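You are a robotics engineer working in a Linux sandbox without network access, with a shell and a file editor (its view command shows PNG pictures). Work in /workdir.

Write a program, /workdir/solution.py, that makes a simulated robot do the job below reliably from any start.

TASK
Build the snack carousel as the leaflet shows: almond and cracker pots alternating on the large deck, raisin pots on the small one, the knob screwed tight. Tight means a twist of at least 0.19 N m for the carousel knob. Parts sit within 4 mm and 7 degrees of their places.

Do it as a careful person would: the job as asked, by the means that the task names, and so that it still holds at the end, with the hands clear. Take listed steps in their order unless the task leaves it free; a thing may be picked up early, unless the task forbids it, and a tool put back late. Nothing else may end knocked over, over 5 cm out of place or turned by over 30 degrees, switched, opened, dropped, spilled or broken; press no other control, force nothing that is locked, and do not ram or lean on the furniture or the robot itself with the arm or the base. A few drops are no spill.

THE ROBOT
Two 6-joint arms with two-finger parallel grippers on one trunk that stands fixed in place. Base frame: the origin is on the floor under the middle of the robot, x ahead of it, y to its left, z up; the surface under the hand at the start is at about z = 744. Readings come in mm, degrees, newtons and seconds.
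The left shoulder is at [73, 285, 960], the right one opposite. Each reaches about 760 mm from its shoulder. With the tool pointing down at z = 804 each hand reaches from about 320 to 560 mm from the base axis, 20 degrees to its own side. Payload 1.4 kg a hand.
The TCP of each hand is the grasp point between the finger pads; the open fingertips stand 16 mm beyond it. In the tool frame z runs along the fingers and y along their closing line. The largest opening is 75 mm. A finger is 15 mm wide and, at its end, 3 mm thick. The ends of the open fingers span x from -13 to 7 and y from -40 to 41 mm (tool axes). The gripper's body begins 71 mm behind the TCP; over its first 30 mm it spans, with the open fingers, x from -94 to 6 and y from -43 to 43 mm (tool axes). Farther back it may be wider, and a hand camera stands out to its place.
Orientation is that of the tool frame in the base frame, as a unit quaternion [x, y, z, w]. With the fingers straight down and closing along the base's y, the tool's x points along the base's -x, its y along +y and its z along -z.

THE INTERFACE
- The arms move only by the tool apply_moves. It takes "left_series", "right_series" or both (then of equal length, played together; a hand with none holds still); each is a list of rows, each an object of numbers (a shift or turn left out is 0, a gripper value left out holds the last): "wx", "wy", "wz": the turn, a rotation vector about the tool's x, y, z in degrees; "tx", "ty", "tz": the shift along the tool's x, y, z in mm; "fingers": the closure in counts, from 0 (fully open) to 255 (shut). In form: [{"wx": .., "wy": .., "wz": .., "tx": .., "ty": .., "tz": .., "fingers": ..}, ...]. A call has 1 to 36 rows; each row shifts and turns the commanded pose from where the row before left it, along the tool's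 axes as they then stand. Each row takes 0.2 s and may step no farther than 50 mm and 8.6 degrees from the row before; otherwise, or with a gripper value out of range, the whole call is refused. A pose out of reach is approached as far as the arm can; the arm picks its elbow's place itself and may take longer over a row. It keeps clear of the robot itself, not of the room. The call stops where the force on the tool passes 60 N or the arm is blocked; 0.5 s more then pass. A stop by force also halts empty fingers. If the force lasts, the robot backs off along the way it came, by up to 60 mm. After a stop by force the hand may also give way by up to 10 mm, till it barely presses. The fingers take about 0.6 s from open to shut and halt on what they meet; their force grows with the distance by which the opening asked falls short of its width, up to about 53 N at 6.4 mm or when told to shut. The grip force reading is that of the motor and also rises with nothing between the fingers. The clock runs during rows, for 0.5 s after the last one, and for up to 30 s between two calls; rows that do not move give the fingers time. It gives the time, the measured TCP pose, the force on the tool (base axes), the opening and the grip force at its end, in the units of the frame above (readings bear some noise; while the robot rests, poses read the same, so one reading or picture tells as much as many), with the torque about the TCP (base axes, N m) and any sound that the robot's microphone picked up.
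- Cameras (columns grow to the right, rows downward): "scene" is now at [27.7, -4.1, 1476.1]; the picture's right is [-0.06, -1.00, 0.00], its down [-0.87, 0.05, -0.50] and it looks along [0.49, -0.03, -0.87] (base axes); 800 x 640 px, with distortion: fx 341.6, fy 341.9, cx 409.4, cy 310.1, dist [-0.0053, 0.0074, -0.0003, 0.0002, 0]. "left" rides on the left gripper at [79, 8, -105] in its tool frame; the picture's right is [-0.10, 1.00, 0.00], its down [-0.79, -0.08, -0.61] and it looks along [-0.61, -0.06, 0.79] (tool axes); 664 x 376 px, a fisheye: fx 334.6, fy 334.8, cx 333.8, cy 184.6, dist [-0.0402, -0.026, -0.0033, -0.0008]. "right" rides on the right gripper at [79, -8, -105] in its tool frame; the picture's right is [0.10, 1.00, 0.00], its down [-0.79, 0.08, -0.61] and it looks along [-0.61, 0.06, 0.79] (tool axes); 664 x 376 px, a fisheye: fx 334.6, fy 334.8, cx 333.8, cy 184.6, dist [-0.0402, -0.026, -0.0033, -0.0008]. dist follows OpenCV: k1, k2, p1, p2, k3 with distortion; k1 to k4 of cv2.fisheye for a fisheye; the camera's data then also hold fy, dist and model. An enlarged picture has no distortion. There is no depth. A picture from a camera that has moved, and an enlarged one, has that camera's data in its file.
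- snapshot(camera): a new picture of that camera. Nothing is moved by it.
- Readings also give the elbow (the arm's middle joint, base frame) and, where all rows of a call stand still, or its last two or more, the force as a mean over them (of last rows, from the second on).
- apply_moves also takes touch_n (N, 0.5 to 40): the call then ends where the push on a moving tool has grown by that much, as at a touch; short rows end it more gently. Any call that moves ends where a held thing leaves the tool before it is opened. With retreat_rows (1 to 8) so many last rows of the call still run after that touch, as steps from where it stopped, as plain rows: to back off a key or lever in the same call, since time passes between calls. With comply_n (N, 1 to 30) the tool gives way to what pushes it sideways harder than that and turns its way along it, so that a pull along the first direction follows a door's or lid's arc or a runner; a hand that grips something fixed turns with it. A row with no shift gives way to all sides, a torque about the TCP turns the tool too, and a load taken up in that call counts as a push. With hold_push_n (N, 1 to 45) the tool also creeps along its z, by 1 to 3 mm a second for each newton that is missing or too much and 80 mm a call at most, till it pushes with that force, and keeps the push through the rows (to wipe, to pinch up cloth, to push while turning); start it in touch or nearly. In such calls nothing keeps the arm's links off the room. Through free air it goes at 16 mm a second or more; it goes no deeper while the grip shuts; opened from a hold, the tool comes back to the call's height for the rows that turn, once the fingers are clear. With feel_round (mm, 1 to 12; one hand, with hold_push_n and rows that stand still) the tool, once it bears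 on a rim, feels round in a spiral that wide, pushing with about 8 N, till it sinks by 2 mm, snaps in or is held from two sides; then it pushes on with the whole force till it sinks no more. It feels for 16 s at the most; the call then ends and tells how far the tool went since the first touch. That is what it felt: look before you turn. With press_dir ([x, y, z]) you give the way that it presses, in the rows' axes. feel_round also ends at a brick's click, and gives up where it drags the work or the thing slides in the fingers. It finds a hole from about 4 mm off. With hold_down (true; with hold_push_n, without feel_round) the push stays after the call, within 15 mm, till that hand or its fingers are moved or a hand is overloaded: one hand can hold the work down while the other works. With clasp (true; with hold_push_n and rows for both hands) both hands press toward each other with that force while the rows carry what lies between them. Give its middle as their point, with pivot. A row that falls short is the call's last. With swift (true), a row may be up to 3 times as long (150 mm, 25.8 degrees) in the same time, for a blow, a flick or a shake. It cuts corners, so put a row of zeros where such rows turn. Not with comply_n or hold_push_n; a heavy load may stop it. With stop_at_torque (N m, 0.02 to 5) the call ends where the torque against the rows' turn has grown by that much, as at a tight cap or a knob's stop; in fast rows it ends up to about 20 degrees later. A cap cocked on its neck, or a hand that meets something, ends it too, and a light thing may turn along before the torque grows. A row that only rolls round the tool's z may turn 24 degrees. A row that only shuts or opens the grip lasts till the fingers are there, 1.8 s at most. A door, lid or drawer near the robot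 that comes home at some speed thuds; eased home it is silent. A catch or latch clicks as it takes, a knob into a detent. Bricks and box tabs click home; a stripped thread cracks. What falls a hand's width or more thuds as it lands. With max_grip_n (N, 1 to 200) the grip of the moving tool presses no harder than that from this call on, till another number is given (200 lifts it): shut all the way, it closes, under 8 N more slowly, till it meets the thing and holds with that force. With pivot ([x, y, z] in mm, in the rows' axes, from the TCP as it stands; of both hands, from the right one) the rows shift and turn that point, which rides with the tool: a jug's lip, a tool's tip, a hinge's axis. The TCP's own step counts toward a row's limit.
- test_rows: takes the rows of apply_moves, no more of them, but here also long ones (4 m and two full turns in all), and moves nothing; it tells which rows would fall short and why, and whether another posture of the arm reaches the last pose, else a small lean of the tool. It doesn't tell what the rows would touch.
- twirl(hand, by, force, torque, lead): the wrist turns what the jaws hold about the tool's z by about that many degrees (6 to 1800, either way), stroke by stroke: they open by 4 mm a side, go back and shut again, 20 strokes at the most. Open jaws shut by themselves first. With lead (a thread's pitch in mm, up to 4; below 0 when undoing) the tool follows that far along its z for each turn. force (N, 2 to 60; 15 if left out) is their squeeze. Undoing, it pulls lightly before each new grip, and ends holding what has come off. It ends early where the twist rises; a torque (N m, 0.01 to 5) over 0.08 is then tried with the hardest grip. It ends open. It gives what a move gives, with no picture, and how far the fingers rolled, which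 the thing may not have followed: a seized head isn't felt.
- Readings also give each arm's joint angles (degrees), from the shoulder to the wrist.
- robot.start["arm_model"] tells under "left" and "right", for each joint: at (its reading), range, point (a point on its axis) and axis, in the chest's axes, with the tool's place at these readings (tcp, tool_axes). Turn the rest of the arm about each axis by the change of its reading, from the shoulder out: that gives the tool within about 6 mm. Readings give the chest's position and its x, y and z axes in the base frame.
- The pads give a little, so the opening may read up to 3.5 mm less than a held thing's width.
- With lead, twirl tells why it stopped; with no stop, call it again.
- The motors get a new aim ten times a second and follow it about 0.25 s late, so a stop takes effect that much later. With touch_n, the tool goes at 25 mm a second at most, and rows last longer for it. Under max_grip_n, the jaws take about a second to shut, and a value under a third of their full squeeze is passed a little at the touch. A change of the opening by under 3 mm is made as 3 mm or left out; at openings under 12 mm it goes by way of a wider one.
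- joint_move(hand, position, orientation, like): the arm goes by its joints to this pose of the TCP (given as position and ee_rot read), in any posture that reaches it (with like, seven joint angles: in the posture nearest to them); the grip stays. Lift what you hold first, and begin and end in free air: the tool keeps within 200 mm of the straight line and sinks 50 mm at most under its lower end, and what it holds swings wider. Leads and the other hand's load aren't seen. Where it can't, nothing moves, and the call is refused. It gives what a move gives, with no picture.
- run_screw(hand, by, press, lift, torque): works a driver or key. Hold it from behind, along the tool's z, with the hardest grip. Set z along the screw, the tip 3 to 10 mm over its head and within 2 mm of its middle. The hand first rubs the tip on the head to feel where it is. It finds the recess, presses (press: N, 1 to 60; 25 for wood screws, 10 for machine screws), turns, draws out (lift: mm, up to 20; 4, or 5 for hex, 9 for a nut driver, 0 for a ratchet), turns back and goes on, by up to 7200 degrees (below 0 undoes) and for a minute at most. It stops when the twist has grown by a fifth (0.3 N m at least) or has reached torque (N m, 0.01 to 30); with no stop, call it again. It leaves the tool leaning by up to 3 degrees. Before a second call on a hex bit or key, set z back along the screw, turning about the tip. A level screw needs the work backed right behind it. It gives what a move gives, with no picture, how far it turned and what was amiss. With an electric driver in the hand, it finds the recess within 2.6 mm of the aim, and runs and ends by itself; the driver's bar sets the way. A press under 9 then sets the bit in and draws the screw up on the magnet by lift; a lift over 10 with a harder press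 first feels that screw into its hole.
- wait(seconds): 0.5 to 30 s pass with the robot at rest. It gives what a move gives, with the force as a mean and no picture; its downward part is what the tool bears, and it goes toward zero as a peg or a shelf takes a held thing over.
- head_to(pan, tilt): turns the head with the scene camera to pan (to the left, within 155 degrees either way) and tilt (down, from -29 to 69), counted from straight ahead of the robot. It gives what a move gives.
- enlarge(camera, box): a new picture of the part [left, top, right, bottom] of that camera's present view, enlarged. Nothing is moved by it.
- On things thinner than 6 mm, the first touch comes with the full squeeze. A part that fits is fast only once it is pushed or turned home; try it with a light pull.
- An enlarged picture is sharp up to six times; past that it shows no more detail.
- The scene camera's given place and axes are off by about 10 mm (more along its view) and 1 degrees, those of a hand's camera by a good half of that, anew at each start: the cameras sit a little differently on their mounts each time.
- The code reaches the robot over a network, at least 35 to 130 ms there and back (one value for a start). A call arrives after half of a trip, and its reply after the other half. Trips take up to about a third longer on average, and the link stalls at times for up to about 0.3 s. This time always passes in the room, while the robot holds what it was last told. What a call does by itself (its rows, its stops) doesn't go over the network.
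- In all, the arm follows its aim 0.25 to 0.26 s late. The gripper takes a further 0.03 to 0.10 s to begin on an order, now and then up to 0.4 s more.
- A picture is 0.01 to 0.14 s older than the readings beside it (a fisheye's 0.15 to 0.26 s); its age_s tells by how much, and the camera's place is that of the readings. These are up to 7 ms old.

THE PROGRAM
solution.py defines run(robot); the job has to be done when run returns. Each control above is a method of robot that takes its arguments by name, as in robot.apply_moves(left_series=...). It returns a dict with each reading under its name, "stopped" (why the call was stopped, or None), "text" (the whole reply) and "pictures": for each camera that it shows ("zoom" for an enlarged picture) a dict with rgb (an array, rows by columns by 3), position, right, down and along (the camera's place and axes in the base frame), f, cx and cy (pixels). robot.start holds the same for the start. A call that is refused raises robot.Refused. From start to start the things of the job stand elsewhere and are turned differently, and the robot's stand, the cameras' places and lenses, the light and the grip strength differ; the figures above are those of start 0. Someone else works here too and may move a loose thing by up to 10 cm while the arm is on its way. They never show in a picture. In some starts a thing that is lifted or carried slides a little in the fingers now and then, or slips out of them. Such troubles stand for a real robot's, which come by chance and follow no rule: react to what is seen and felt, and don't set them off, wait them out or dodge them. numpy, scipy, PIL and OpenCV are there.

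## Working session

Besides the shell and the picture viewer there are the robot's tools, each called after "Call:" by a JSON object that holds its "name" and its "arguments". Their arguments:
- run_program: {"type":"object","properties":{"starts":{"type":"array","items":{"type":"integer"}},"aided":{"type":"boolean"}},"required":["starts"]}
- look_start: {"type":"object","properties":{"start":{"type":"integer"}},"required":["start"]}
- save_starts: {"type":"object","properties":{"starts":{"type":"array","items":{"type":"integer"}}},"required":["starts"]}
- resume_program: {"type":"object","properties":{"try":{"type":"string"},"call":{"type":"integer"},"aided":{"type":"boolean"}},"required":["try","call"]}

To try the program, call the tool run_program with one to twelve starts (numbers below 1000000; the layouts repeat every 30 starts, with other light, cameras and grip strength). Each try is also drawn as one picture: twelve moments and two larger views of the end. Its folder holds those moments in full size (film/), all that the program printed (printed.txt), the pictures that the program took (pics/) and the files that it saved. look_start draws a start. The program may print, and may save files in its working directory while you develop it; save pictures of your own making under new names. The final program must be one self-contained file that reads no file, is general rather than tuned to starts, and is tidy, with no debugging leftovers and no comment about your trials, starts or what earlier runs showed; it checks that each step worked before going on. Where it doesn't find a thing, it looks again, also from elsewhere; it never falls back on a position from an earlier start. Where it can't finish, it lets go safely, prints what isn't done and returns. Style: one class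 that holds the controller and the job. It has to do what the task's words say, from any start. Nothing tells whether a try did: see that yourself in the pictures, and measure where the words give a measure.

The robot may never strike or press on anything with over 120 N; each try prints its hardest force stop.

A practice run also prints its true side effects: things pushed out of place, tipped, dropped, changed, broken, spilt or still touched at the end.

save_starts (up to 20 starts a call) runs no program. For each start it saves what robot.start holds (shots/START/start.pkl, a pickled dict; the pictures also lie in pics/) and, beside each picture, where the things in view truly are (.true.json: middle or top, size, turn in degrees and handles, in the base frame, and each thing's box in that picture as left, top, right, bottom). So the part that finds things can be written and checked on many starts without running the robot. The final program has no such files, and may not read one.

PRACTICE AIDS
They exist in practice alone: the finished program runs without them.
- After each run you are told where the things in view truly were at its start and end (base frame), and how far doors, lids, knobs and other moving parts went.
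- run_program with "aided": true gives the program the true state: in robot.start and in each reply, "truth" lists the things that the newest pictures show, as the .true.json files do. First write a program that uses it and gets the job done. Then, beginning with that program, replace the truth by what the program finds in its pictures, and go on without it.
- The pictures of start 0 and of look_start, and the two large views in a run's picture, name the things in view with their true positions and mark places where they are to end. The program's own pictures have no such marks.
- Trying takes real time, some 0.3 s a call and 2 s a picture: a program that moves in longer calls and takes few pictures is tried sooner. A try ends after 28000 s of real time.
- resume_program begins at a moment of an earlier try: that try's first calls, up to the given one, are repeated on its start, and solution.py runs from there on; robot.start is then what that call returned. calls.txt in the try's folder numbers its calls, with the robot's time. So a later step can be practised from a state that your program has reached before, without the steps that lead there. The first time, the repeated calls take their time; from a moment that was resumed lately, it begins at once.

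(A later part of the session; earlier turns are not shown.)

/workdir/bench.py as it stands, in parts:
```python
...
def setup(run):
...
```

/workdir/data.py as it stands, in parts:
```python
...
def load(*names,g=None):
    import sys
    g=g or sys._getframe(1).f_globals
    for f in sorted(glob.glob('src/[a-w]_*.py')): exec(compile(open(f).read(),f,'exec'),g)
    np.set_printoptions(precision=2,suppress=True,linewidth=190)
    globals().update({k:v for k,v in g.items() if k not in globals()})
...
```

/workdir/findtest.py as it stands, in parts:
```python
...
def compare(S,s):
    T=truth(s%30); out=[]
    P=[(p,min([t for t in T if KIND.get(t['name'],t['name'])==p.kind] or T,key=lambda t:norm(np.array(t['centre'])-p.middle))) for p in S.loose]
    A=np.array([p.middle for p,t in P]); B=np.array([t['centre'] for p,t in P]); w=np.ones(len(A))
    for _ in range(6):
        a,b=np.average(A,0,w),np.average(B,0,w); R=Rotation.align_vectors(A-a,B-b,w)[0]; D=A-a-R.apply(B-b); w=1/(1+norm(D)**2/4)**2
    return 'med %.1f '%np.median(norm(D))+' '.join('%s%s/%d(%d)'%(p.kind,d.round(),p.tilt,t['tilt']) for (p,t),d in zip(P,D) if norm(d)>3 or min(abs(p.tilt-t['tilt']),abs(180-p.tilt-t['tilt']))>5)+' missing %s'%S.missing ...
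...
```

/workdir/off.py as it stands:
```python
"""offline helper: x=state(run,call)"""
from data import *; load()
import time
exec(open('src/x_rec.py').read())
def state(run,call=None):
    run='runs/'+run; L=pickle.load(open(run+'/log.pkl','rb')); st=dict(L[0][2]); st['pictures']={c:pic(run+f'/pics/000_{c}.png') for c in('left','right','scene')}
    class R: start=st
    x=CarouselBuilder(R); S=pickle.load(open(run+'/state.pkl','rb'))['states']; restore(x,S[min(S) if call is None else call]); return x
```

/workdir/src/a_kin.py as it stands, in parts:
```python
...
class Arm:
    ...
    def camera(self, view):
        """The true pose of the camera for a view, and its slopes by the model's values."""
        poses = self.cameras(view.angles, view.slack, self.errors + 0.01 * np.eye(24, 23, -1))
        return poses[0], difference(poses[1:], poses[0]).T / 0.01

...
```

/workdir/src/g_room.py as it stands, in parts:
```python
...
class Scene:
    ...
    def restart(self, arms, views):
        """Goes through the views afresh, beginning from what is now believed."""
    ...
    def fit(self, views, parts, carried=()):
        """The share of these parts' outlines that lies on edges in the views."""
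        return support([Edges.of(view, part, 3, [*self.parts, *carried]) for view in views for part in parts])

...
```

```bash
cd /workdir && export OMP_NUM_THREADS=1 OPENBLAS_NUM_THREADS=1 && cat > t.py <<'E'
from bench import *
run=sys.argv[1]
x,views,T=setup(run); S=x.scene
St=pickle.load(open('runs/'+run+'/state.pkl','rb'))['states']
for k in list(St)[::4]: print(k,St[k]['arms'][1]['errors'],'%.4f'%St[k]['scale'])
print(' '.join('%d:%.2f'%(getattr(v,'n',0),S.fit([v],S.parts)) for v in views))
for it in range(4):
    ok=S.restart(x.arms,views)
    for v in views: v.pose=v.carrier.camera(v)[0]
    print(x.right.errors,'%.4f'%S.scale,compare(S,int(run.split('start')[1])))
    print(' '.join('%d:%.2f%s'%(getattr(v,'n',0),S.fit([v],S.parts),'' if o else '!') for v,o in zip(views,ok)))
E
python3 t.py 027_start143; python3 t.py 029_start141
```

```text
92 [ 7.3  1.9  0.1  0.4 -1.   0.   0.5  2.  -0.4  3.7  1.6 -2.4 -0.  -0.   0.2  0.9 -0.2  3.5  0.1 -2.5 -0.1 -0.3 -0.1] 0.9934
272 [ 6.7  3.9  1.6  0.2 -1.  -0.   0.4  2.1 -1.7  4.6  1.  -2.6 -0.   0.2  0.1  1.1 -0.1  1.4 -0.2 -1.5  0.  -0.3  0. ] 0.9911
384 [ 8.4  1.2  1.   0.2 -1.1  0.1  0.6  1.9 -2.   4.5  1.  -2.4 -0.   0.2  0.1  1.2 -0.1  1.3 -0.1 -1.   0.1 -0.3  0. ] 0.9918
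545 [ 8.3  0.2  2.8  0.2 -1.1  0.1  0.5  2.2 -1.6  4.4  0.9 -2.7 -0.   0.1  0.3  1.1 -0.1  1.5 -0.2 -0.3  0.1 -0.2  0. ] 0.9921
661 [ 8.5  0.2  3.3  0.2 -1.2  0.1  0.6  2.  -1.3  4.3  1.1 -2.4 -0.   0.1  0.3  1.1 -0.1  1.5 -0.2  0.2  0.1 -0.2  0. ] 0.9916
0:0.89 10:0.92 13:0.90 16:0.89 19:0.87 22:0.80 25:0.85 28:0.88 32:0.31 35:0.71 38:0.66 41:0.68 44:0.66 47:0.42 50:0.76 53:0.49 56:0.64 59:0.78 62:0.72 65:0.79 68:0.69 71:0.79 74:0.76 77:0.61 80:0.52 83:0.71 86:0.46 89:0.19 92:0.81
[ 7.3  4.6  4.6 -0.1 -0.7 -0.1 -0.2  1.7 -0.4  4.5  1.  -3.  -0.  -0.1  0.3  0.6 -0.1  1.6  0.3 -0.8  0.  -0.2 -0.1] 0.9912 med 2.6 large deck[-1.  3. -0.]/0(0) small deck[-2.  3. -0.]/0(0) raisin pot[0. 3. 0.]/0(0) collar[ 1. -4. -0.]/0(0) cracker pot[-6. -1.  0.]/90(90) knob[-3. -1. -0.]/180(180) missing {}
0:0.92 10:0.86 13:0.87 16:0.92 19:0.85 22:0.86 25:0.86 28:0.91 32:0.36! 35:0.55 38:0.56 41:0.79 44:0.69 47:0.66 50:0.86 53:0.69 56:0.74 59:0.61 62:0.50 65:0.43 68:0.71 71:0.42 74:0.60 77:0.57 80:0.48 83:0.55 86:0.66 89:0.19! 92:0.88
[ 6.5  5.3  4.6 -0.1 -0.7 -0.1 -0.5  1.5 -0.4  4.5  1.  -3.   0.  -0.1  0.4  0.7 -0.1  1.4  0.3 -0.3  0.1 -0.1 -0.1] 0.9909 med 2.5 large deck[-0.  3. -0.]/0(0) small deck[-1.  3. -0.]/0(0) raisin pot[0. 3. 0.]/0(0) collar[ 1. -4. -0.]/0(0) cracker pot[-6. -1.  0.]/89(90) knob[-3. -1. -0.]/180(180) missing {}
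0:0.92 10:0.86 13:0.87 16:0.92 19:0.85 22:0.86 25:0.86 28:0.91 32:0.36! 35:0.54 38:0.56 41:0.79 44:0.68 47:0.67 50:0.86 53:0.68 56:0.75 59:0.60 62:0.50 65:0.42 68:0.71 71:0.41 74:0.60 77:0.58 80:0.47 83:0.54 86:0.65 89:0.19! 92:0.87
[ 5.7  5.9  4.7 -0.1 -0.7 -0.  -0.7  1.5 -0.4  4.5  0.9 -3.   0.  -0.1  0.4  0.7 -0.1  1.4  0.3 -0.1  0.1 -0.1 -0.1] 0.9908 med 2.5 large deck[-0.  3. -0.]/0(0) small deck[-1.  3. -0.]/0(0) raisin pot[0. 3. 0.]/0(0) collar[ 1. -4. -0.]/0(0) cracker pot[-6. -1.  0.]/89(90) knob[-3. -1. -0.]/180(180) missing {}
0:0.92 10:0.87 13:0.88 16:0.92 19:0.85 22:0.86 25:0.86 28:0.91 32:0.36! 35:0.54 38:0.55 41:0.79 44:0.68 47:0.66 50:0.86 53:0.68 56:0.75 59:0.60 62:0.50 65:0.42 68:0.70 71:0.41 74:0.60 77:0.58 80:0.46 83:0.54 86:0.65 89:0.19! 92:0.87
[ 4.8  6.5  4.8 -0.1 -0.7  0.  -1.   1.5 -0.4  4.5  0.9 -3.   0.  -0.1  0.4  0.7 -0.1  1.4  0.3 -0.   0.1 -0.1 -0.2] 0.9908 med 2.5 large deck[-0.  3. -0.]/0(0) small deck[-1.  3. -0.]/0(0) raisin pot[0. 3. 0.]/0(0) collar[ 1. -4. -0.]/0(0) cracker pot[-6. -1.  0.]/89(90) knob[-3. -1. -0.]/180(180) missing {}
0:0.92 10:0.87 13:0.88 16:0.92 19:0.85 22:0.86 25:0.86 28:0.91 32:0.36! 35:0.54 38:0.55 41:0.79 44:0.68 47:0.66 50:0.86 53:0.67 56:0.75 59:0.60 62:0.49 65:0.42 68:0.70 71:0.41 74:0.60 77:0.57 80:0.46 83:0.53 86:0.65 89:0.19! 92:0.87
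123 [ 14.4  -0.3 -13.2  -0.2  -0.5  -0.2  -0.1   0.1  -0.6   4.8  -2.5   1.3   0.   -0.    0.4   0.9  -0.2  -0.    0.5  -1.2   0.   -0.1  -0.1] 0.9707
413 [ 15.1  -2.8 -11.9  -0.2  -0.5  -0.1   0.1   0.6  -0.7   4.8  -2.5   1.2   0.   -0.    0.5   0.7  -0.1   0.3   0.3  -1.3   0.1  -0.1  -0. ] 0.9721
539 [ 16.1  -4.8 -11.6  -0.2  -0.6  -0.    0.3   0.6  -0.8   4.7  -2.5   1.3   0.   -0.    0.4   0.7  -0.1   0.4   0.3  -1.1   0.1  -0.1  -0. ] 0.9721
668 [ 16.   -4.9 -10.9  -0.1  -0.6  -0.    0.5   0.8  -0.9   4.7  -2.3   1.3   0.   -0.    0.4   0.7  -0.1   0.4   0.3  -1.    0.1  -0.1  -0. ] 0.9722
789 [ 15.9  -4.9 -10.8  -0.2  -0.6  -0.    0.3   0.9  -0.9   4.6  -2.3   1.4   0.   -0.    0.4   0.7  -0.1   0.4   0.3  -1.    0.1  -0.1  -0. ] 0.9723
0:0.91 10:0.82 13:0.89 16:0.88 19:0.78 22:0.82 25:0.84 28:0.82 32:0.77 35:0.70 38:0.76 41:0.65 44:0.68 47:0.89 50:0.87 53:0.61 56:0.72 59:0.85 62:0.83 65:0.77 68:0.70 71:0.68 74:0.46 77:0.87 80:0.80 83:0.76 86:0.71 89:0.64 92:0.76 95:0.61 98:0.82 101:0.85 104:0.77 107:0.37 111:0.73 114:0.71 117:0.46 120:0.86 123:0.85
[ 14.3  -0.2 -12.8  -0.2  -0.6  -0.3  -0.1   0.4  -0.9   5.   -2.6   1.3   0.    0.    0.5   0.9  -0.2  -0.3   0.5  -1.1   0.1  -0.   -0.1] 0.9707 med 1.0 cracker pot[-4.  0.  1.]/13(12) almond pot[ 9. -1.  4.]/14(0) missing {'almond pot': 1}
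0:0.91 10:0.75 13:0.85 16:0.82 19:0.76 22:0.84 25:0.86 28:0.88 32:0.78 35:0.73 38:0.76 41:0.66 44:0.69 47:0.88 50:0.85 53:0.56 56:0.70 59:0.81 62:0.76 65:0.78 68:0.70 71:0.65 74:0.45 77:0.90 80:0.79 83:0.76 86:0.70 89:0.70 92:0.78 95:0.61 98:0.81 101:0.87 104:0.79 107:0.38! 111:0.73 114:0.71 117:0.45! 120:0.89 123:0.88
[ 14.2  -0.1 -12.5  -0.2  -0.6  -0.3  -0.2   0.4  -1.    4.9  -2.6   1.3   0.    0.    0.5   0.9  -0.2  -0.3   0.5  -1.    0.1  -0.   -0.1] 0.9705 med 1.0 cracker pot[-4.  0.  1.]/13(12) almond pot[ 9. -1.  4.]/14(0) missing {'almond pot': 1}
0:0.91 10:0.74 13:0.85 16:0.81 19:0.77 22:0.83 25:0.86 28:0.87 32:0.78 35:0.73 38:0.76 41:0.66 44:0.69 47:0.88 50:0.85 53:0.56 56:0.70 59:0.81 62:0.76 65:0.78 68:0.70 71:0.65 74:0.45 77:0.90 80:0.79 83:0.76 86:0.70 89:0.70 92:0.78 95:0.60 98:0.81 101:0.87 104:0.79 107:0.38! 111:0.73 114:0.70 117:0.46! 120:0.89 123:0.88
[ 14.1   0.  -12.5  -0.2  -0.6  -0.3  -0.2   0.4  -1.    5.   -2.6   1.3   0.    0.    0.5   1.   -0.2  -0.3   0.4  -0.9   0.1  -0.   -0.1] 0.9705 med 1.0 cracker pot[-4.  0.  1.]/13(12) almond pot[ 9. -1.  4.]/14(0) missing {'almond pot': 1}
0:0.91 10:0.74 13:0.85 16:0.81 19:0.77 22:0.83 25:0.85 28:0.88 32:0.78 35:0.74 38:0.76 41:0.66 44:0.69 47:0.88 50:0.85 53:0.56 56:0.70 59:0.81 62:0.76 65:0.78 68:0.70 71:0.64 74:0.45 77:0.90 80:0.79 83:0.76 86:0.70 89:0.70 92:0.78 95:0.60 98:0.81 101:0.87 104:0.79 107:0.38! 111:0.73 114:0.70 117:0.46! 120:0.89 123:0.88
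[ 13.9   0.1 -12.5  -0.2  -0.6  -0.3  -0.2   0.4  -1.    5.   -2.6   1.3   0.    0.    0.5   1.   -0.2  -0.3   0.4  -0.9   0.1   0.   -0.1] 0.9704 med 1.0 cracker pot[-4.  0.  1.]/13(12) almond pot[ 9. -1.  4.]/14(0) missing {'almond pot': 1}
0:0.91 10:0.73 13:0.85 16:0.80 19:0.77 22:0.83 25:0.86 28:0.87 32:0.78 35:0.74 38:0.76 41:0.65 44:0.69 47:0.88 50:0.85 53:0.56 56:0.70 59:0.81 62:0.77 65:0.78 68:0.70 71:0.64 74:0.45 77:0.90 80:0.79 83:0.76 86:0.70 89:0.70 92:0.78 95:0.60 98:0.81 101:0.87 104:0.79 107:0.38! 111:0.73 114:0.70 117:0.46! 120:0.89 123:0.88
```

```bash
cd /workdir && ls && cat mk.py && wc -l src/*.py && cat mks.sh
```

```text
a.txt
armfit.py
ba.py
bench.py
bigm.py
bigs.py
body.pkl
body.py
body2.pkl
body2.py
body3.py
chk.py
cmdlog.py
cols.pkl
cols.py
data.py
dev.py
e1.py
ed.py
ekftest.py
feet.pkl
fin.py
fin2.py
findtest.py
fingerfit.py
fitall.py
fits.pkl
fits2.pkl
fits3.pkl
fits4.pkl
ft
jl.py
lg.sh
m.png
m2.png
mass.py
mk
mk.py
mks.sh
mock.py
mock2.py
mont.py
mounts.pkl
ms.py
off.py
path.py
pics
plot.py
rd.py
rep.py
runs
sep.py
sep1.pkl
sep2.pkl
shots
show.py
solution.py
src
src_bak24
src_bak27
src_bak28
start0
stats.py
sup.py
sup2.py
t.py
t2.py
t83.py
tk.py
truths.py
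"""mk.py [extra files] | mk.py resume RUN CALL [extra] | mk.py final"""
import sys,glob,pickle,base64,zlib,numpy as np
a=sys.argv[1:]; src=''.join(open(f).read() for f in sorted(glob.glob('src/[a-w]_*.py')))
if a[:1]==['final']:
    src=''.join(l for l in src.splitlines(True) if not l.rstrip().endswith('#D'))+'def run(robot):\n    CarouselBuilder(robot).build()\n'
else:
    src+=open('src/x_rec.py').read()
    if a[:1]==['resume']:
        run,call=a[1],int(a[2]); a=a[3:]; st=pickle.load(open(run+'/log.pkl','rb'))[0][2]
        for c,p in st['pictures'].items(): p['rgb']=np.zeros((640,800,3) if c=='scene' else (376,664,3),np.uint8)
        src+='import base64,zlib\nRESUME=pickle.loads(zlib.decompress(base64.b64decode(%r)))\n'%base64.b64encode(zlib.compress(pickle.dumps(dict(start=st,state=pickle.load(open(run+'/state.pkl','rb'))['states'][call]))))
    src+=''.join(open(f).read() for f in a)
compile(src,'solution.py','exec'); open('solution.py','w').write(src)
   315 src/a_kin.py
   211 src/b_shapes.py
   251 src/c_view.py
   142 src/d_estimate.py
   323 src/e_plan.py
   195 src/f_find.py
   327 src/g_room.py
   711 src/w_job.py
    15 src/x1.py
    11 src/x10.py
    20 src/x11.py
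    21 src/x2.py
    26 src/x3.py
    32 src/x4.py
    18 src/x5.py
    72 src/x6.py
     1 src/x7.py
    14 src/x8.py
     2 src/x9.py
     2 src/x_19.py
    33 src/x_common.py
    51 src/x_rec.py
    24 src/x_view.py
  2817 total
for s in "$@"; do echo "== $s"; grep -v -E 'peck|closed|slide|STEP|turn |stroke gap|sank|first|carousel is built' mk/$s.txt | awk '!/^ plan/ || !/stops 0 seat/ || /cost ([7-9]|[0-9][0-9])\./' | cut -c1-130 | uniq | head -${N:-20}; done
```

```bash
cd /workdir && diff -ru src_bak28 src | head -400
```

```text
diff -ru src_bak28/a_kin.py src/a_kin.py
--- src_bak28/a_kin.py	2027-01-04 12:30:03.597684675 +0000
+++ src/a_kin.py	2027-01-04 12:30:16.254444071 +0000
@@ -290,12 +290,20 @@
             self.heft, miss = self.heft + extra, miss - extra * give
         self.bias = np.clip(self.bias - miss / 2, -self.BIAS_LIMITS, self.BIAS_LIMITS)
 
+    def nearest_joints(self, tools):
+        """True joint angles for these poses. Where a joint meets its limit, the tool keeps its place and leans a little."""
+        limits = (self.kinematics.limits + [1.5, -1.5]).T + self.errors[6:12]
+        leaning = frame(self.chain(np.clip(self.solve(tools)[0], *limits))[0][:, :3, :3], tools[:, :3, 3])
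+        joints = np.clip(self.solve(leaning)[0], *limits)
+        reached = self.chain(joints)[0]
+        if norm((reached - tools)[:, :3, 3]).max() > 20 or angle_between(reached[:, :3, 2], tools[:, :3, 2]).max() > 12:
+            raise Trouble("that is out of the arm's reach")
+        return joints
+
     def commands(self, tools, press=0):
         """The poses to ask for so that the tool truly goes through these, pressing down with so many newtons,
         and the angles to expect at the end."""
-        path, limits = self.solve(np.array(tools))[0], (self.kinematics.limits + [0.5, -0.5]).T
-        if norm((self.chain(np.clip(path, *limits + self.errors[6:12]))[0] - tools)[:, :3, 3]).max() > 20:
-            raise Trouble("that is out of the arm's reach")
+        path, limits = self.nearest_joints(np.array(tools)), (self.kinematics.limits + [0.5, -0.5]).T
         aim, asked, rate = self.angles, [], 0.3 if press or self.load < 0 else 0.09
         for joints in path[:, None]:
             self.load += np.clip((self.heft * self.held.mass if self.held else 0) - press / 9.81 - self.load, -rate, rate)
diff -ru src_bak28/f_find.py src/f_find.py
--- src_bak28/f_find.py	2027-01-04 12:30:03.597671115 +0000
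+++ src/f_find.py	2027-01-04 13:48:29.547706619 +0000
@@ -161,15 +161,18 @@
             part = model.at(shifted(model.pose, above.at_height(above.project(seed), model.core[2]) - model.core))
             ratings = self.rate(part, views, shifts) * self.fits_in(part, shifts)
             tried.append((ratings.max() - handicap, part.at(shifted(part.pose, shifts[ratings.argmax()])), handicap))
-        for _, part, handicap in sorted(tried, key=lambda entry: -entry[0])[:4]:
-            part = fit_part(part, views, [8, 8, 3, 10, 10, 10] if handicap else [8, 8, 1, 0, 0, 10], (5, 3, 2, 2), self.known)
+        for _, part, handicap in sorted(tried, key=lambda entry: -entry[0])[:12]:
+            if len(fits) >= 4 and max(rating for rating, _ in fits) > 0.72:
+                break
+            for spread in [[8, 8, 3, 10, 10, 10]] * 2 if handicap else [[8, 8, 1, 0, 0, 10]]:
+                part = fit_part(part, views, spread, (5, 3, 2, 2), self.known)
             whole = np.all(self.chance(0.8 * np.vstack(list(part.rims())) + 0.2 * part.middle) > 0)
             rating = self.rate(part, views)[0]
             mistaken = part.kind in TWINS and self.rate(Part(TWINS[part.kind], part.pose, part.scale), views)[0] > rating
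             fits.append((rating * self.fits_in(part) * (whole and not mistaken) - handicap, part))
         return max(fits, key=lambda entry: entry[0])
 
-    def find(self, models, count, sure, least):
+    def find(self, models, count, sure, least, spare_seeds=9):
         """Up to so many parts that look like one of the models, with their ratings."""
         found, fits = {}, []
 
@@ -180,7 +183,7 @@
                     found[part] = rating
                     self.known.append(part)
 
-        for seed in itertools.islice(self.seeds(models), count + 9):
+        for seed in itertools.islice(self.seeds(models), count + spare_seeds):
             fits.append(self.best_near(seed, models))
             accept(sure)
             if len(found) == count:
diff -ru src_bak28/g_room.py src/g_room.py
--- src_bak28/g_room.py	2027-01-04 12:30:03.597956215 +0000
+++ src/g_room.py	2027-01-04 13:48:52.311677922 +0000
@@ -206,10 +206,13 @@
         return [(deck.radius, deck.pose[2, 3] + deck.drums[2, 2:4]) for deck in self.decks] or [
             (self.foot.radius, TABLE + self.foot.drums[:1, 3])]
 
+    def lost_by_the_post(self, kind):
+        return kind in self.missing() and kind in self.last_seen and norm((self.last_seen[kind] - self.foot.top)[:2]) < 170
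+
     def search_post(self, finder):
         """Looks whether the part that belongs on the post next, and was lost by it, has ended up at its seat."""
         kind = self.next_kind
-        if kind in self.missing() and kind in self.last_seen and norm((self.last_seen[kind] - self.foot.top)[:2]) < 170:
+        if self.lost_by_the_post(kind):
             seat = self.next_seat(kind)
             moves = frame(spin(UP, AROUND[:16])) if kind in DECKS else frame(pos=-UP * np.arange(9 if kind == "knob" else 1)[:, None])
             fits = [fit_part(seat.at(seat.pose @ move), finder.views, [1, 1, 1, 1, 1, 5], (3, 2), self.parts) for move in moves]
@@ -220,23 +223,42 @@
                 self.estimate.enter(part, [0.5, 0.5, 0.5, 0.5, 0.5, 2 * (kind in DECKS)])
                 finder.known.append(part)
 
+    def align(self, view):
+        """Moves a view that fits the known parts poorly onto their edges, if that makes it fit well."""
+        pose, moved = view.pose, np.zeros(6)
+        if 0 < self.fit([view], self.parts) < 0.72:
+            for reach in 10, 6, 4, 2:
+                found = [Edges.of(view, part, reach, self.parts) for part in self.parts]
+                step = step_onto(found, view.eye, moved, [1, 1, 1, 0.4, 0.4, 0.4])
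+                view.pose, moved = inverse(nudge(view.eye, step)) @ view.pose, moved + step
+            if self.fit([view], self.parts) < 0.78:
+                view.pose = pose
+
+    def search_floors(self, finder, kind, least, spare_seeds):
+        """Looks for parts of one kind on the table, and on the carousel if one was lost by it. Gives their ratings."""
+        floors, ratings, post = [(self.furniture.chance, self.furniture.level, [], self.levels)], {}, self.foot.top
+        if self.lost_by_the_post(kind):
+            floors += [(lambda points, reach=radius + 25: norm((points - post)[..., :2]) < reach, None, self.stack, levels)
+                       for radius, levels in self.perches()]
+        for finder.chance, finder.level, finder.bases, levels in floors:
+            if kind in self.missing():
+                found = finder.find(models_of(kind, [self.scale], levels), self.missing()[kind], SURE, least, spare_seeds)
+                self.loose += found
+                ratings |= found
+        return ratings
+
     def search(self, views):
         """Looks for the missing parts in these views, of which the first is from overhead. Gives the doubtful finds."""
         for view in views:
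             view.pose = view.carrier.camera(view)[0]
             match_white(view, views[0])
-        finder, ratings, foot = Finder(views, self.parts, None), {}, self.foot
+        finder, ratings = Finder(views, self.parts, None), {}
         self.search_post(finder)
-        for least, kind in itertools.product((SURE, 0.72, 0.6), COUNTS):
-            floors = [(self.furniture.chance, self.furniture.level, [], self.levels)]
-            if kind in self.last_seen and norm((self.last_seen[kind] - foot.top)[:2]) < 170:
-                floors += [(lambda points, reach=radius + 25: norm((points - foot.top)[..., :2]) < reach, None, self.stack, levels)
-                           for radius, levels in self.perches()]
-            for finder.chance, finder.level, finder.bases, levels in floors:
-                if kind in self.missing():
-                    found = finder.find(models_of(kind, [self.scale], levels), self.missing()[kind], SURE, least)
-                    self.loose += found
-                    ratings |= found
+        for least, spare_seeds in (SURE, 9), (0.72, 9), (0.54, 26):
+            for view in views[1:] if self.missing() else ():
+                self.align(view)
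+            for kind in self.missing():
+                ratings |= self.search_floors(finder, kind, least, spare_seeds)
         for part in ratings:
             self.enter(part, 2)
         return [part for part, rating in ratings.items() if rating < SURE]
diff -ru src_bak28/w_job.py src/w_job.py
--- src_bak28/w_job.py	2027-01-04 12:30:03.597556715 +0000
+++ src/w_job.py	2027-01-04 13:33:18.540484689 +0000
@@ -550,7 +550,7 @@
         arm = self.fetch(scene.next_seat("knob"), LEAD_IN)
         rim = shifted(self.hover(arm, foot, scene.next_seat("knob"), LEAD_IN)[0], LEAD_IN * UP)
         beside_the_hole = self.peck(arm, rim, 5.5 * rim[:3, 1])
-        if self.insert(arm, rim, 0.6 * LEAD_IN - beside_the_hole[2], 1.5 * PECKS) is None:
+        if self.insert(arm, rim, 0.5 * LEAD_IN - beside_the_hole[2], 1.5 * PECKS) is None:
             raise Trouble("the knob did not go onto the stud")
         knob, start = arm.carried, arm.tool
         grip, degrees = longest_stroke(arm, self.room(), knob, inverse(arm.held.pose)[None])
@@ -579,11 +579,12 @@
         scene.drop(knob)
         raise Trouble("the knob is not on the post")
 
-    def wrench(self, arm, tool, press):
-        """Turns the gripped knob on little by little. Gives how far, and the twist that it has held against."""
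+    def wrench(self, arm, tool, most, press):
+        """Turns the gripped knob on, little by little, by so many degrees at most.
+        Gives how far, and the twist that the knob has held against."""
         self.steer(arm, [tool] * (1 + press // 3), touching=True, press=press)
         twists = [0, 0]
-        for degrees in range(2, 17, 2):
+        for degrees in range(2, most + 1, 2):
             self.steer(arm, [self.turned(tool, degrees)], touching=True, press=press)
             twists.append(arm.torque[2])
             twist = np.convolve(twists, [0.5, 0.5]).max() - TWIST_DOUBT
@@ -602,9 +603,9 @@
         try:
             self.twist(arm, tool, degrees, 4 if self.scene.knob_gap < 5 else 7, touching=True, press=HOLD_DOWN[0], stop_at_torque=0.2)
         except Trouble:
-            degrees = -turn_of((arm.tool @ inverse(tool))[:3, :3])[2]
-            more, twist = self.wrench(arm, self.turned(tool, degrees), next(presses))
-            degrees += more
+            done = -turn_of((arm.tool @ inverse(tool))[:3, :3])[2]
+            more, twist = self.wrench(arm, self.turned(tool, done), int(np.clip(degrees + 3 - done, 2, 16)), next(presses))
+            degrees = done + more
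         print('   stroke gap %.1f turned %.0f' % (self.scene.knob_gap, degrees), difference(arm.tool, self.turned(tool, degrees)), (arm.torque * 100), arm.force, arm.width)  #D
         self.steer(arm, [self.turned(tool, degrees)] * int(1 - arm.load / 0.3), touching=True)
         self.set_fingers(arm, opening_for(knob, 9))
```

```bash
cd /workdir && export OMP_NUM_THREADS=1 OPENBLAS_NUM_THREADS=1 && python3 mk.py && (timeout 560 python3 mock2.py 029_start137 > mk/137.txt 2>&1 &  timeout 560 python3 mock2.py 029_start144 > mk/144.txt 2>&1; wait); ./mks.sh 137 144; tail -3 mk/137.txt mk/144.txt; ls ft | head -50
```

```text
== 137
 plan right almond pot [532. -92. 781.] tilt 0 lean 0 hold 0 cost 6.9 take 1.6 stops 1 (array([ 400., -340.,  781.]), array([0., 0
   route gap 22 slack -6.5 [20.4 17.2]
 plan right raisin pot [ 292. -343.  761.] tilt 90 lean 105 hold 0 cost 16.9 take 3.7 stops 1 (array([ 440., -270.,  771.]), array
   route gap 22 slack -8.3 [27.  20.7]
   strokes left 142.5 40.00000000000001
MOCK 029_start137 412 calls 821 s, cpu 103
== 144
 plan right cracker pot [424. -88. 769.] tilt 0 lean 0 hold 0 cost 6.7 take 1.3 stops 1 (array([ 470., -230.,  778.]), array([0., 
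   route gap 22 slack -4.8 [27. 14.]
 plan left almond pot [ 523. -149.  763.] tilt 91 lean 45 hold 2 cost 8.5 take 3.1 stops 1 (array([390.,  20., 769.]), array([0., 
   route gap 22 slack -11.6 [27.  20.1]
   route gap 22 slack -0.2 [23.8 18.7]
   route gap 22 slack -4.9 [25.3 25.3]
   strokes right 135.0 70.00000000000001
MOCK 029_start144 405 calls 794 s, cpu 99
020_start36.txt
020_start43.txt
020_start46.txt
020_start57.txt
021_start60.txt
021_start66.txt
021_start70.txt
021_start76.txt
021_start80.txt
021_start83.txt
021_start86.txttail: option used in invalid context -- 3
```

```bash
cd /workdir && sed -n 1,360p src/w_job.py
```

```text
# --------------------------------------------------------------------- job

PARKED = np.array([-15, -38, 92, 80, 90, 0.0])
# Where to try a hole, outward and to the side, in steps. A part that lands on a rim slides outward by itself.
PECKS = np.array([(-0.4, 0), (-0.4, 0), (-1.5, 0), (-0.6, 1), (-0.6, -1), (1, 0), (-2, 1), (-2, -1)])
GRIP_FORCES = {"large deck": 45, "small deck": 40, "bearing": 30, "knob": 40}
PITCH = 1.5
TIGHT = 0.19  # N m
TWIST_DOUBT = 0.14  # By how many N m the joints' friction may overstate a twist.
HOLD_DOWN = 8, 8, 12, 16, 20  # Newtons on the knob, to keep the foot from turning along: more for each new try.


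def wrapped(degrees, period=360):
    return (degrees + period / 2) % period - period / 2


@contextlib.contextmanager
def attempting(step):
    try:
        yield
    except Trouble as trouble:
        print(f"Trouble ({step}): {trouble}")


def bearing_of(vector):
    return np.degrees(np.arctan2(vector[..., 1], vector[..., 0]))


class CarouselBuilder:
    """Holds the robot's controller and builds the carousel with it."""

    def __init__(self, robot):
        self.robot = robot
        self.left, self.right = self.arms = [Arm(side, robot.start) for side in ("left", "right")]
        self.scene = None
        self.random = np.random.default_rng(0)

    # ---- moving

    def call(self, control, **arguments):
        try:
            reply = getattr(self.robot, control)(**arguments)
        except self.robot.Refused as refusal:
            raise Trouble(refusal) from refusal
        for arm in self.arms:
            if arm.side + "_position" in reply:
                arm.read(reply)
        return reply

    def play(self, arm, commands, opening=None, **options):
        """Runs a row for each commanded pose, or several where it lies too far from the last."""
        poses = [pose for a, b in zip([arm.command, *commands], commands) for pose in line_of_poses(a, b, 49, 8.5)]
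        for first in range(0, len(poses), 36):
            some = poses[first:first + 36]
            steps = difference(np.linalg.solve([arm.command, *some[:-1]], some), np.eye(4)).round(4).tolist()
            rows = [dict(zip(("tx", "ty", "tz", "wx", "wy", "wz"), step)) for step in steps]
            if opening is not None:
                rows[0]["fingers"] = round(255 * (1 - min(opening, 75) / 75))
            reply = self.call("apply_moves", **{arm.side + "_series": rows}, **options)
            arm.command, arm.drift = some[-1], arm.drift + 1
            if stopped := reply["stopped"] or next((reply[key] for key in reply if "out of reach" in key), None):
                if "robot's body" in stopped:
                    arm.barred = np.vstack([arm.barred, arm.joints])
                self.anchor(arm, arm.reading)
                raise Trouble(stopped)

    def anchor(self, arm, command):
        """Names the commanded pose outright: after a stop or very many rows it is only roughly known."""
        arm.command, arm.drift, arm.load = command, np.inf, max(arm.load, 0)
        with contextlib.suppress(Trouble):
            self.call("joint_move", hand=arm.side, position=command[:3, 3].tolist(), like=np.insert(arm.angles, 2, 0).tolist(),
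                      orientation=Rotation.from_matrix(command[:3, :3]).as_quat().tolist())
            arm.drift = 0

    def steer(self, arm, tools, touching=False, press=0, **options):
        """Takes the tool through these poses. What it misses by in free air is made up for in the next moves."""
        commands, expected = arm.commands(tools, press)
        self.play(arm, commands, **options)
        if not touching:
            arm.learn(expected)
        self.robot.misses.append((touching, len(tools), *difference(arm.tool, tools[-1]), *(arm.angles - expected), len(self.robot.log) - 1, arm.load))  #D

    def glide(self, arm, tool, step=10, **options):
        start = arm.tool
        self.steer(arm, paced(np.array([start, *line_of_poses(start, tool, step, 5)]), step, 5), **options)

    def settle(self, arm, tool, tolerance, rounds=4):
        for _ in range(rounds):
            if norm((arm.tool - tool)[:3, 3] * [1, 1, 0.6]) < tolerance:
                break
            self.steer(arm, [tool])

    def set_fingers(self, arm, opening, rows=3, **options):
        self.play(arm, [arm.command] * rows, opening, **options)

    def room(self, arm=None):
        """What this arm has to avoid. While parts are missing, anything may stand anywhere on the table."""
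        scene, holder = self.scene, self.holder
        unknown = [(frame(pos=[500, 0, TABLE]), np.array([900, 900, 70]))] if scene.missing() and not holder else []
        if arm is None:
            return Room(scene.parts, scene.furniture, unknown)
        other = self.other(arm)
        (middles,), radii = arm_balls(other, other.joints[None], hand_balls(other, other.width))
        return Room(scene.parts + ([other.carried] if other.held else []), scene.furniture, unknown, (middles, radii))

    def other(self, arm):
        return self.left if arm is self.right else self.right

    @property
    def holder(self):
        return next((arm for arm in self.arms if arm.held), None)

    def balls(self, arm, opening=None):
        balls = hand_balls(arm, arm.width if opening is None else opening)
        return np.vstack([balls, load_balls(arm.held)]) if arm.held else balls

    def travel(self, arm, joints, opening=None, margin=0):
        path = route(arm, self.room(arm), self.balls(arm, opening) + [0, 0, 0, margin], joints)
        if path is None and not arm.held and norm([arm.joints, joints] - PARKED).min() > 12:
            self.travel(arm, PARKED, opening)
            return self.travel(arm, joints, opening, margin)
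        if path is None:
            raise Trouble("there is no clear way for the arm")
        if arm.drift > 40:
            self.anchor(arm, arm.command)
        self.steer(arm, paced(arm.chain(path)[0], 20 if arm.held else 40, 7.3), opening=opening)

    def staging(self, arm, tool, direction, least, opening=None):
        """The nearest pose along this direction at which the hand is well clear of everything."""
        tools = shifted(tool, np.arange(least, least + 100, 10)[:, None] * direction)
        joints, leeway = arm.solve(tools)
        clearance = self.room().clearance(arm, joints, self.balls(arm, opening))
        return tools[np.argmax(np.minimum(clearance, 14) - 100 * np.cumsum(leeway < -1))]

    def come_to(self, arm, tool, direction, least, opening=None):
        self.travel(arm, arm.solve(self.staging(arm, tool, direction, least, opening)[None])[0][0], opening)

    def park(self, but=None):
        for arm in self.arms:
            if arm is not but and norm(arm.joints - PARKED) > 12:
                self.travel(arm, PARKED)

    def clear_view(self):
        self.glide(self.left, frame(spin([0, 1, 0], 180), [230, 330, 990]), 30)
        for arm in self.right, self.left:
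            self.steer(arm, paced(arm.chain(np.linspace(arm.joints, PARKED, 40))[0], 40, 7.3))

    # ---- looking

    def overhead_view(self):
        wide = View(self.robot.start["pictures"]["scene"])
        size = (wide.focal[0] * np.array([0.68, 0.544])).astype(int)
        corners = [np.clip(wide.middle + wide.focal * [x, y] - size / 2, 0, wide.size - size).astype(int)
                   for x, y in ((-0.62, 0.05), (0, 0.04), (0.62, 0.05))]
        return overhead([self.call("enlarge", camera="scene", box=np.r_[corner, corner + size].tolist())["pictures"]["zoom"]
                         for corner in corners])

    def hand_view(self, arm, zoom_at=None):
        self.call("wait", seconds=0.5)
        if zoom_at is None:
            picture = self.call("snapshot", camera=arm.side)["pictures"][arm.side]
        else:
            wide = View(self.robot.start["pictures"][arm.side])
            corner = np.clip(wide.project(zoom_at, arm.tool @ arm.lens) - 150, [60, 0], wide.size - [360, 300]).astype(int)
            picture = self.call("enlarge", camera=arm.side, box=np.r_[corner, corner + 300].tolist())["pictures"]["zoom"]
        view = View(picture, arm)
        view.pose = arm.camera(view)[0]
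        view.block_fingers()
        view.n = len(self.robot.log) - 1  #D
        return view

    def tour(self, arm, points, count, leans=(-25, 40), margin=0):
        """Views of these points from the hand's camera in different postures."""
        self.park(but=arm)
        pattern, views = View(self.robot.start["pictures"][arm.side], arm), []
        pattern.opening = 75
        pattern.block_fingers()
        for joints in outlooks(arm, self.room(arm), pattern, points, count, leans, self.random):
            with contextlib.suppress(Trouble):
                self.travel(arm, joints, 75, margin)
                views.append(self.hand_view(arm))
        return views

    def side_of_table(self, arm):
        """Points all over the part of the table that this arm works on."""
        ys = slice(-580, 61, 40) if arm is self.right else slice(0, 581, 40)
        return carry(self.scene.furniture.pose, np.mgrid[-180:181:40, ys, 25:26].reshape(3, -1).T)

    def survey(self, pan, tilt):
        """Finds the parts, their size and each arm's errors, from pictures taken in many postures."""
        self.call("head_to", pan=pan, tilt=tilt)
        self.clear_view()
        views = [self.overhead_view()]
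        scene = self.scene = Scene(views[0])
        post = np.array([scene.foot.on_axis(height) for height in range(0, 200, 20)])
        for arm, count in (self.left, 4), (self.right, 8):
            own = self.tour(arm, self.side_of_table(arm), count, margin=20) + self.tour(arm, post, 3, (35, 55), 20)
            arm.mount = fit_mount(own, arm.mount)[0]
            scene.estimate.enter(arm, Arm.SPREAD)
            for view in own:
                view.block_fingers()
            for _ in range(2):
                views += [view for view in sorted(own, key=lambda view: abs(view.angles[5]))
                          if view not in views and scene.observe(view, reaches=(5, 3, 2, 2), search=True)]
            print('calib', len(own), len(views), scene.scale)  #D
        views[0].pose = scene.head.pose
        scene.furniture = Furniture(views[0], scene.foot)
        scene.drop(*(part for part in scene.loose if part.kind in POTS))
        scene.last_seen.clear()
        scene.drop(*scene.search(views))
        scene.restart(self.arms, views)
        print('supports', *['%s %.2f' % (p.kind[:6], support([Edges.of(view, p, 3, scene.parts) for view in views])) for p in scene.loose])  #D
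        scene.drop(*scene.lost(views, scene.loose, 0.3))
        self.hunt(views)

    def hunt(self, views):
        """Searches for the missing parts: round where they were last seen, then everywhere, then at doubtful finds."""
        scene = self.scene
        for reach, count in (120, 4), (999, 7), (60, 3):
            for arm in self.arms:
                kinds = [kind for kind in scene.missing() if (kind in DECKS) == (arm is self.left)]
                places = np.reshape([scene.last_seen[kind] for kind in kinds if kind in scene.last_seen], (-1, 3))
                points = level_grid(TABLE + 25, 30).reshape(-1, 3)
                points = points[cdist(points[:, :2], places[:, :2]).min(1, initial=999) < reach]
                if kinds:
                    points = points if reach < 999 and len(points) else self.side_of_table(arm)
                    views += [view for view in self.tour(arm, points, count + len(places)) if scene.observe(view, search=True)]
            doubtful = scene.search(views) if scene.missing() else []
            if not scene.missing() and (reach < 999 or not doubtful):
                return
            if count > 3:
                scene.drop(*doubtful)

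    def head_view(self):
        """Takes a view from overhead and corrects the scene by it."""
        scene, view = self.scene, self.overhead_view()
        view.carrier, view.pose = scene.head, scene.head.pose
        scene.follow_carousel(view)
        for pot in scene.pots:
            scene.estimate.loosen(pot, [1, 1, 0, 0, 0, 0])
        scene.observe(view)
        return view

    def look_again(self):
        """Checks where everything is, and searches for what is not there."""
        scene, view = self.scene, self.head_view()
        scene.drop(*scene.lost([view], scene.loose))
        if scene.stack[-1].kind in DECKS:
            scene.drop(*scene.lost([view], scene.riders(scene.stack[-1])[1:], 0.5))
        self.hunt([view])

    def look(self, arm, *parts):
        """Takes a view from an empty hand, and forgets the loose parts that it shows to be gone; these it checks closely."""
        scene, view = self.scene, self.hand_view(arm)
        others = scene.loose if scene.observe(view, search=True) else []
        for part in scene.lost([view], others) + scene.lost([view], parts, 0.42, 0.3): print('   lost', part.kind, part.middle)  #D
        scene.drop(*scene.lost([view], others), *scene.lost([view], parts, 0.42, 0.3))
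        return view

    def confirm(self, arm, part, seat):
        """Checks, if need be from several sides, that a part that was let go sits at its seat."""
        scene, views = self.scene, [self.look(arm)]
        for bar in 0.65, 0.45 if part.kind == "bearing" else 0.6:
            if part.kind in POTS and scene.find_turn(views, scene.stack[-1]):
                scene.observe(views[0], search=True)
            off = norm(part.pose[:3, 3] - seat().pose[:3, 3])
            print('   sits %.2f off %.1f tilt %.1f' % (scene.fit(views, [part]), off, part.tilt))  #D
            if scene.fit(views, [part]) > bar and off < 4 and part.tilt < 6:
                return
            if len(views) == 1:
                scene.estimate.loosen(part, [1, 1, 1, 2, 2, 4])
                points = np.vstack(list(part.rims()))
                views += [view for view in self.tour(arm, points, 3, (0, 45)) if scene.observe(view, search=True)]
        scene.drop(part)
        raise Trouble(f"the {part.kind} does not sit at its place")

    def watch(self, arm):
        """Views of what this arm holds, from the other hand's camera."""
        watcher, part, views = self.other(arm), arm.carried, []
        room = self.room(watcher)
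        middles, radii = room.balls
        for joints in vantages(watcher, room, part, arm.tool[:3, 1]):
            with contextlib.suppress(Trouble):
                self.travel(watcher, joints, 75, 10)
            if norm(watcher.joints - joints) < 15:
                views.append(view := self.hand_view(watcher, part.middle - 25 * UP))
                nearer = norm(middles - view.eye) < norm(part.middle - view.eye)
                view.block_balls(middles[nearer], radii[nearer] + 2)
        self.park(but=arm)
        return views

    def check_hold(self, arm, base):
        """Measures, with both hands' cameras, where the held part is against the others; it is to go onto this base."""
        scene, estimate = self.scene, self.scene.estimate
        own = self.hand_view(arm, arm.carried.middle if arm.held.kind in (*WASHERS, "knob") else None)
        views = [*self.watch(arm), own]
        for _ in range(2):
            for view in views:
                scene.observe(view, [arm.carried], search=True)
            for view in views:
                view.pose, view.slopes = view.carrier.camera(view)
            if not (base in scene.decks and scene.find_turn(views, base, [arm.carried])):
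                break
        if base in scene.stack and scene.fit(views, scene.carousel, [arm.carried]) < 0.35:
            raise Trouble("the carousel is not where it was")
        part = find_slide(arm.carried, arm.tool, views, scene.parts)
        modes = np.diag([1.5, 0.4, 1.5, 0.8, 3, 0.8]) @ np.kron(np.eye(2), arm.tool[:3, :3].T)
        estimate.enter_held(part, own, np.vstack([modes, np.r_[0, 0, 0, 4 * part.axis]]))
        seen = [estimate.observe(view, [part], scene.parts, (5, 3, 2, 2), search=True) for view in views]
        self.robot.held(self, views, part, arm, seen)  #D
        estimate.forget(part)
        if any(seen):
            arm.held = part.at(inverse(arm.tool) @ part.pose)

    # ---- handling

    def take(self, arm, part, grip):
        scene, opening = self.scene, opening_for(part, 6)
        self.park(but=arm)
        self.come_to(arm, part.pose @ grip, way_out(part.pose @ grip), 40, opening)
        scene.estimate.loosen(part, [2, 2, 0, 0, 0, 0])
        missing = scene.missing()
        self.look(arm, part)
        if scene.missing() != missing:
            raise Trouble("something is not where it was")
        tool = part.pose @ grip
        self.glide(arm, shifted(tool, 22 * way_out(tool)))
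        self.glide(arm, tool, 6)
        self.settle(arm, tool, 1.2, 2)
        self.set_fingers(arm, 0, 7, max_grip_n=GRIP_FORCES.get(part.kind, 22))
        print('  closed %.1f/%.1f' % (arm.width, part.girth), difference(arm.tool, tool)[:3])  #D
        scene.drop(part)
        if not arm.spans(part):
            raise Trouble(f"the fingers missed the {part.kind}")
        held, arm.source, arm.heft = part.at(inverse(arm.tool) @ part.pose), part, 1.0
        pinch = held.on_axis(grip[2, 3])
        arm.held = held.at(shifted(turn_about(pinch, aligning(held.axis, held.axis * [1, 0, 1])) @ held.pose, pinch * [0, -1, 0]))
        self.glide(arm, self.staging(arm, arm.tool, UP, 22))

    def hover(self, arm, base, goal, entry):
        """Brings the held part over its goal and measures both anew. Gives the tool's pose for the goal, and
        how far short of that it has to let go."""
        goal_on_base = inverse(base.pose) @ goal.pose
        for _ in range(3):
            held = arm.held
            cost, turn, short = placing(arm, self.room(), goal.at(base.pose @ goal_on_base), entry)
            if np.isinf(cost):
                raise Trouble(f"the {goal.kind} cannot be set there as it is held")
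            relative = goal_on_base @ frame(spin(UP, turn))
            tool = base.pose @ relative @ inverse(held.pose)
            self.come_to(arm, tool, UP, entry + 20)
            self.glide(arm, shifted(tool, (entry + 18) * UP))
            self.check_hold(arm, base)
            expected, tool = tool, base.pose @ relative @ inverse(arm.held.pose)
            if angle_between(held.axis, arm.held.axis) < 8 and norm((tool - expected)[:3, 3]) < 15:
                break
        return tool, short

    def let_go(self, arm, direction):
        arm.held = None
```

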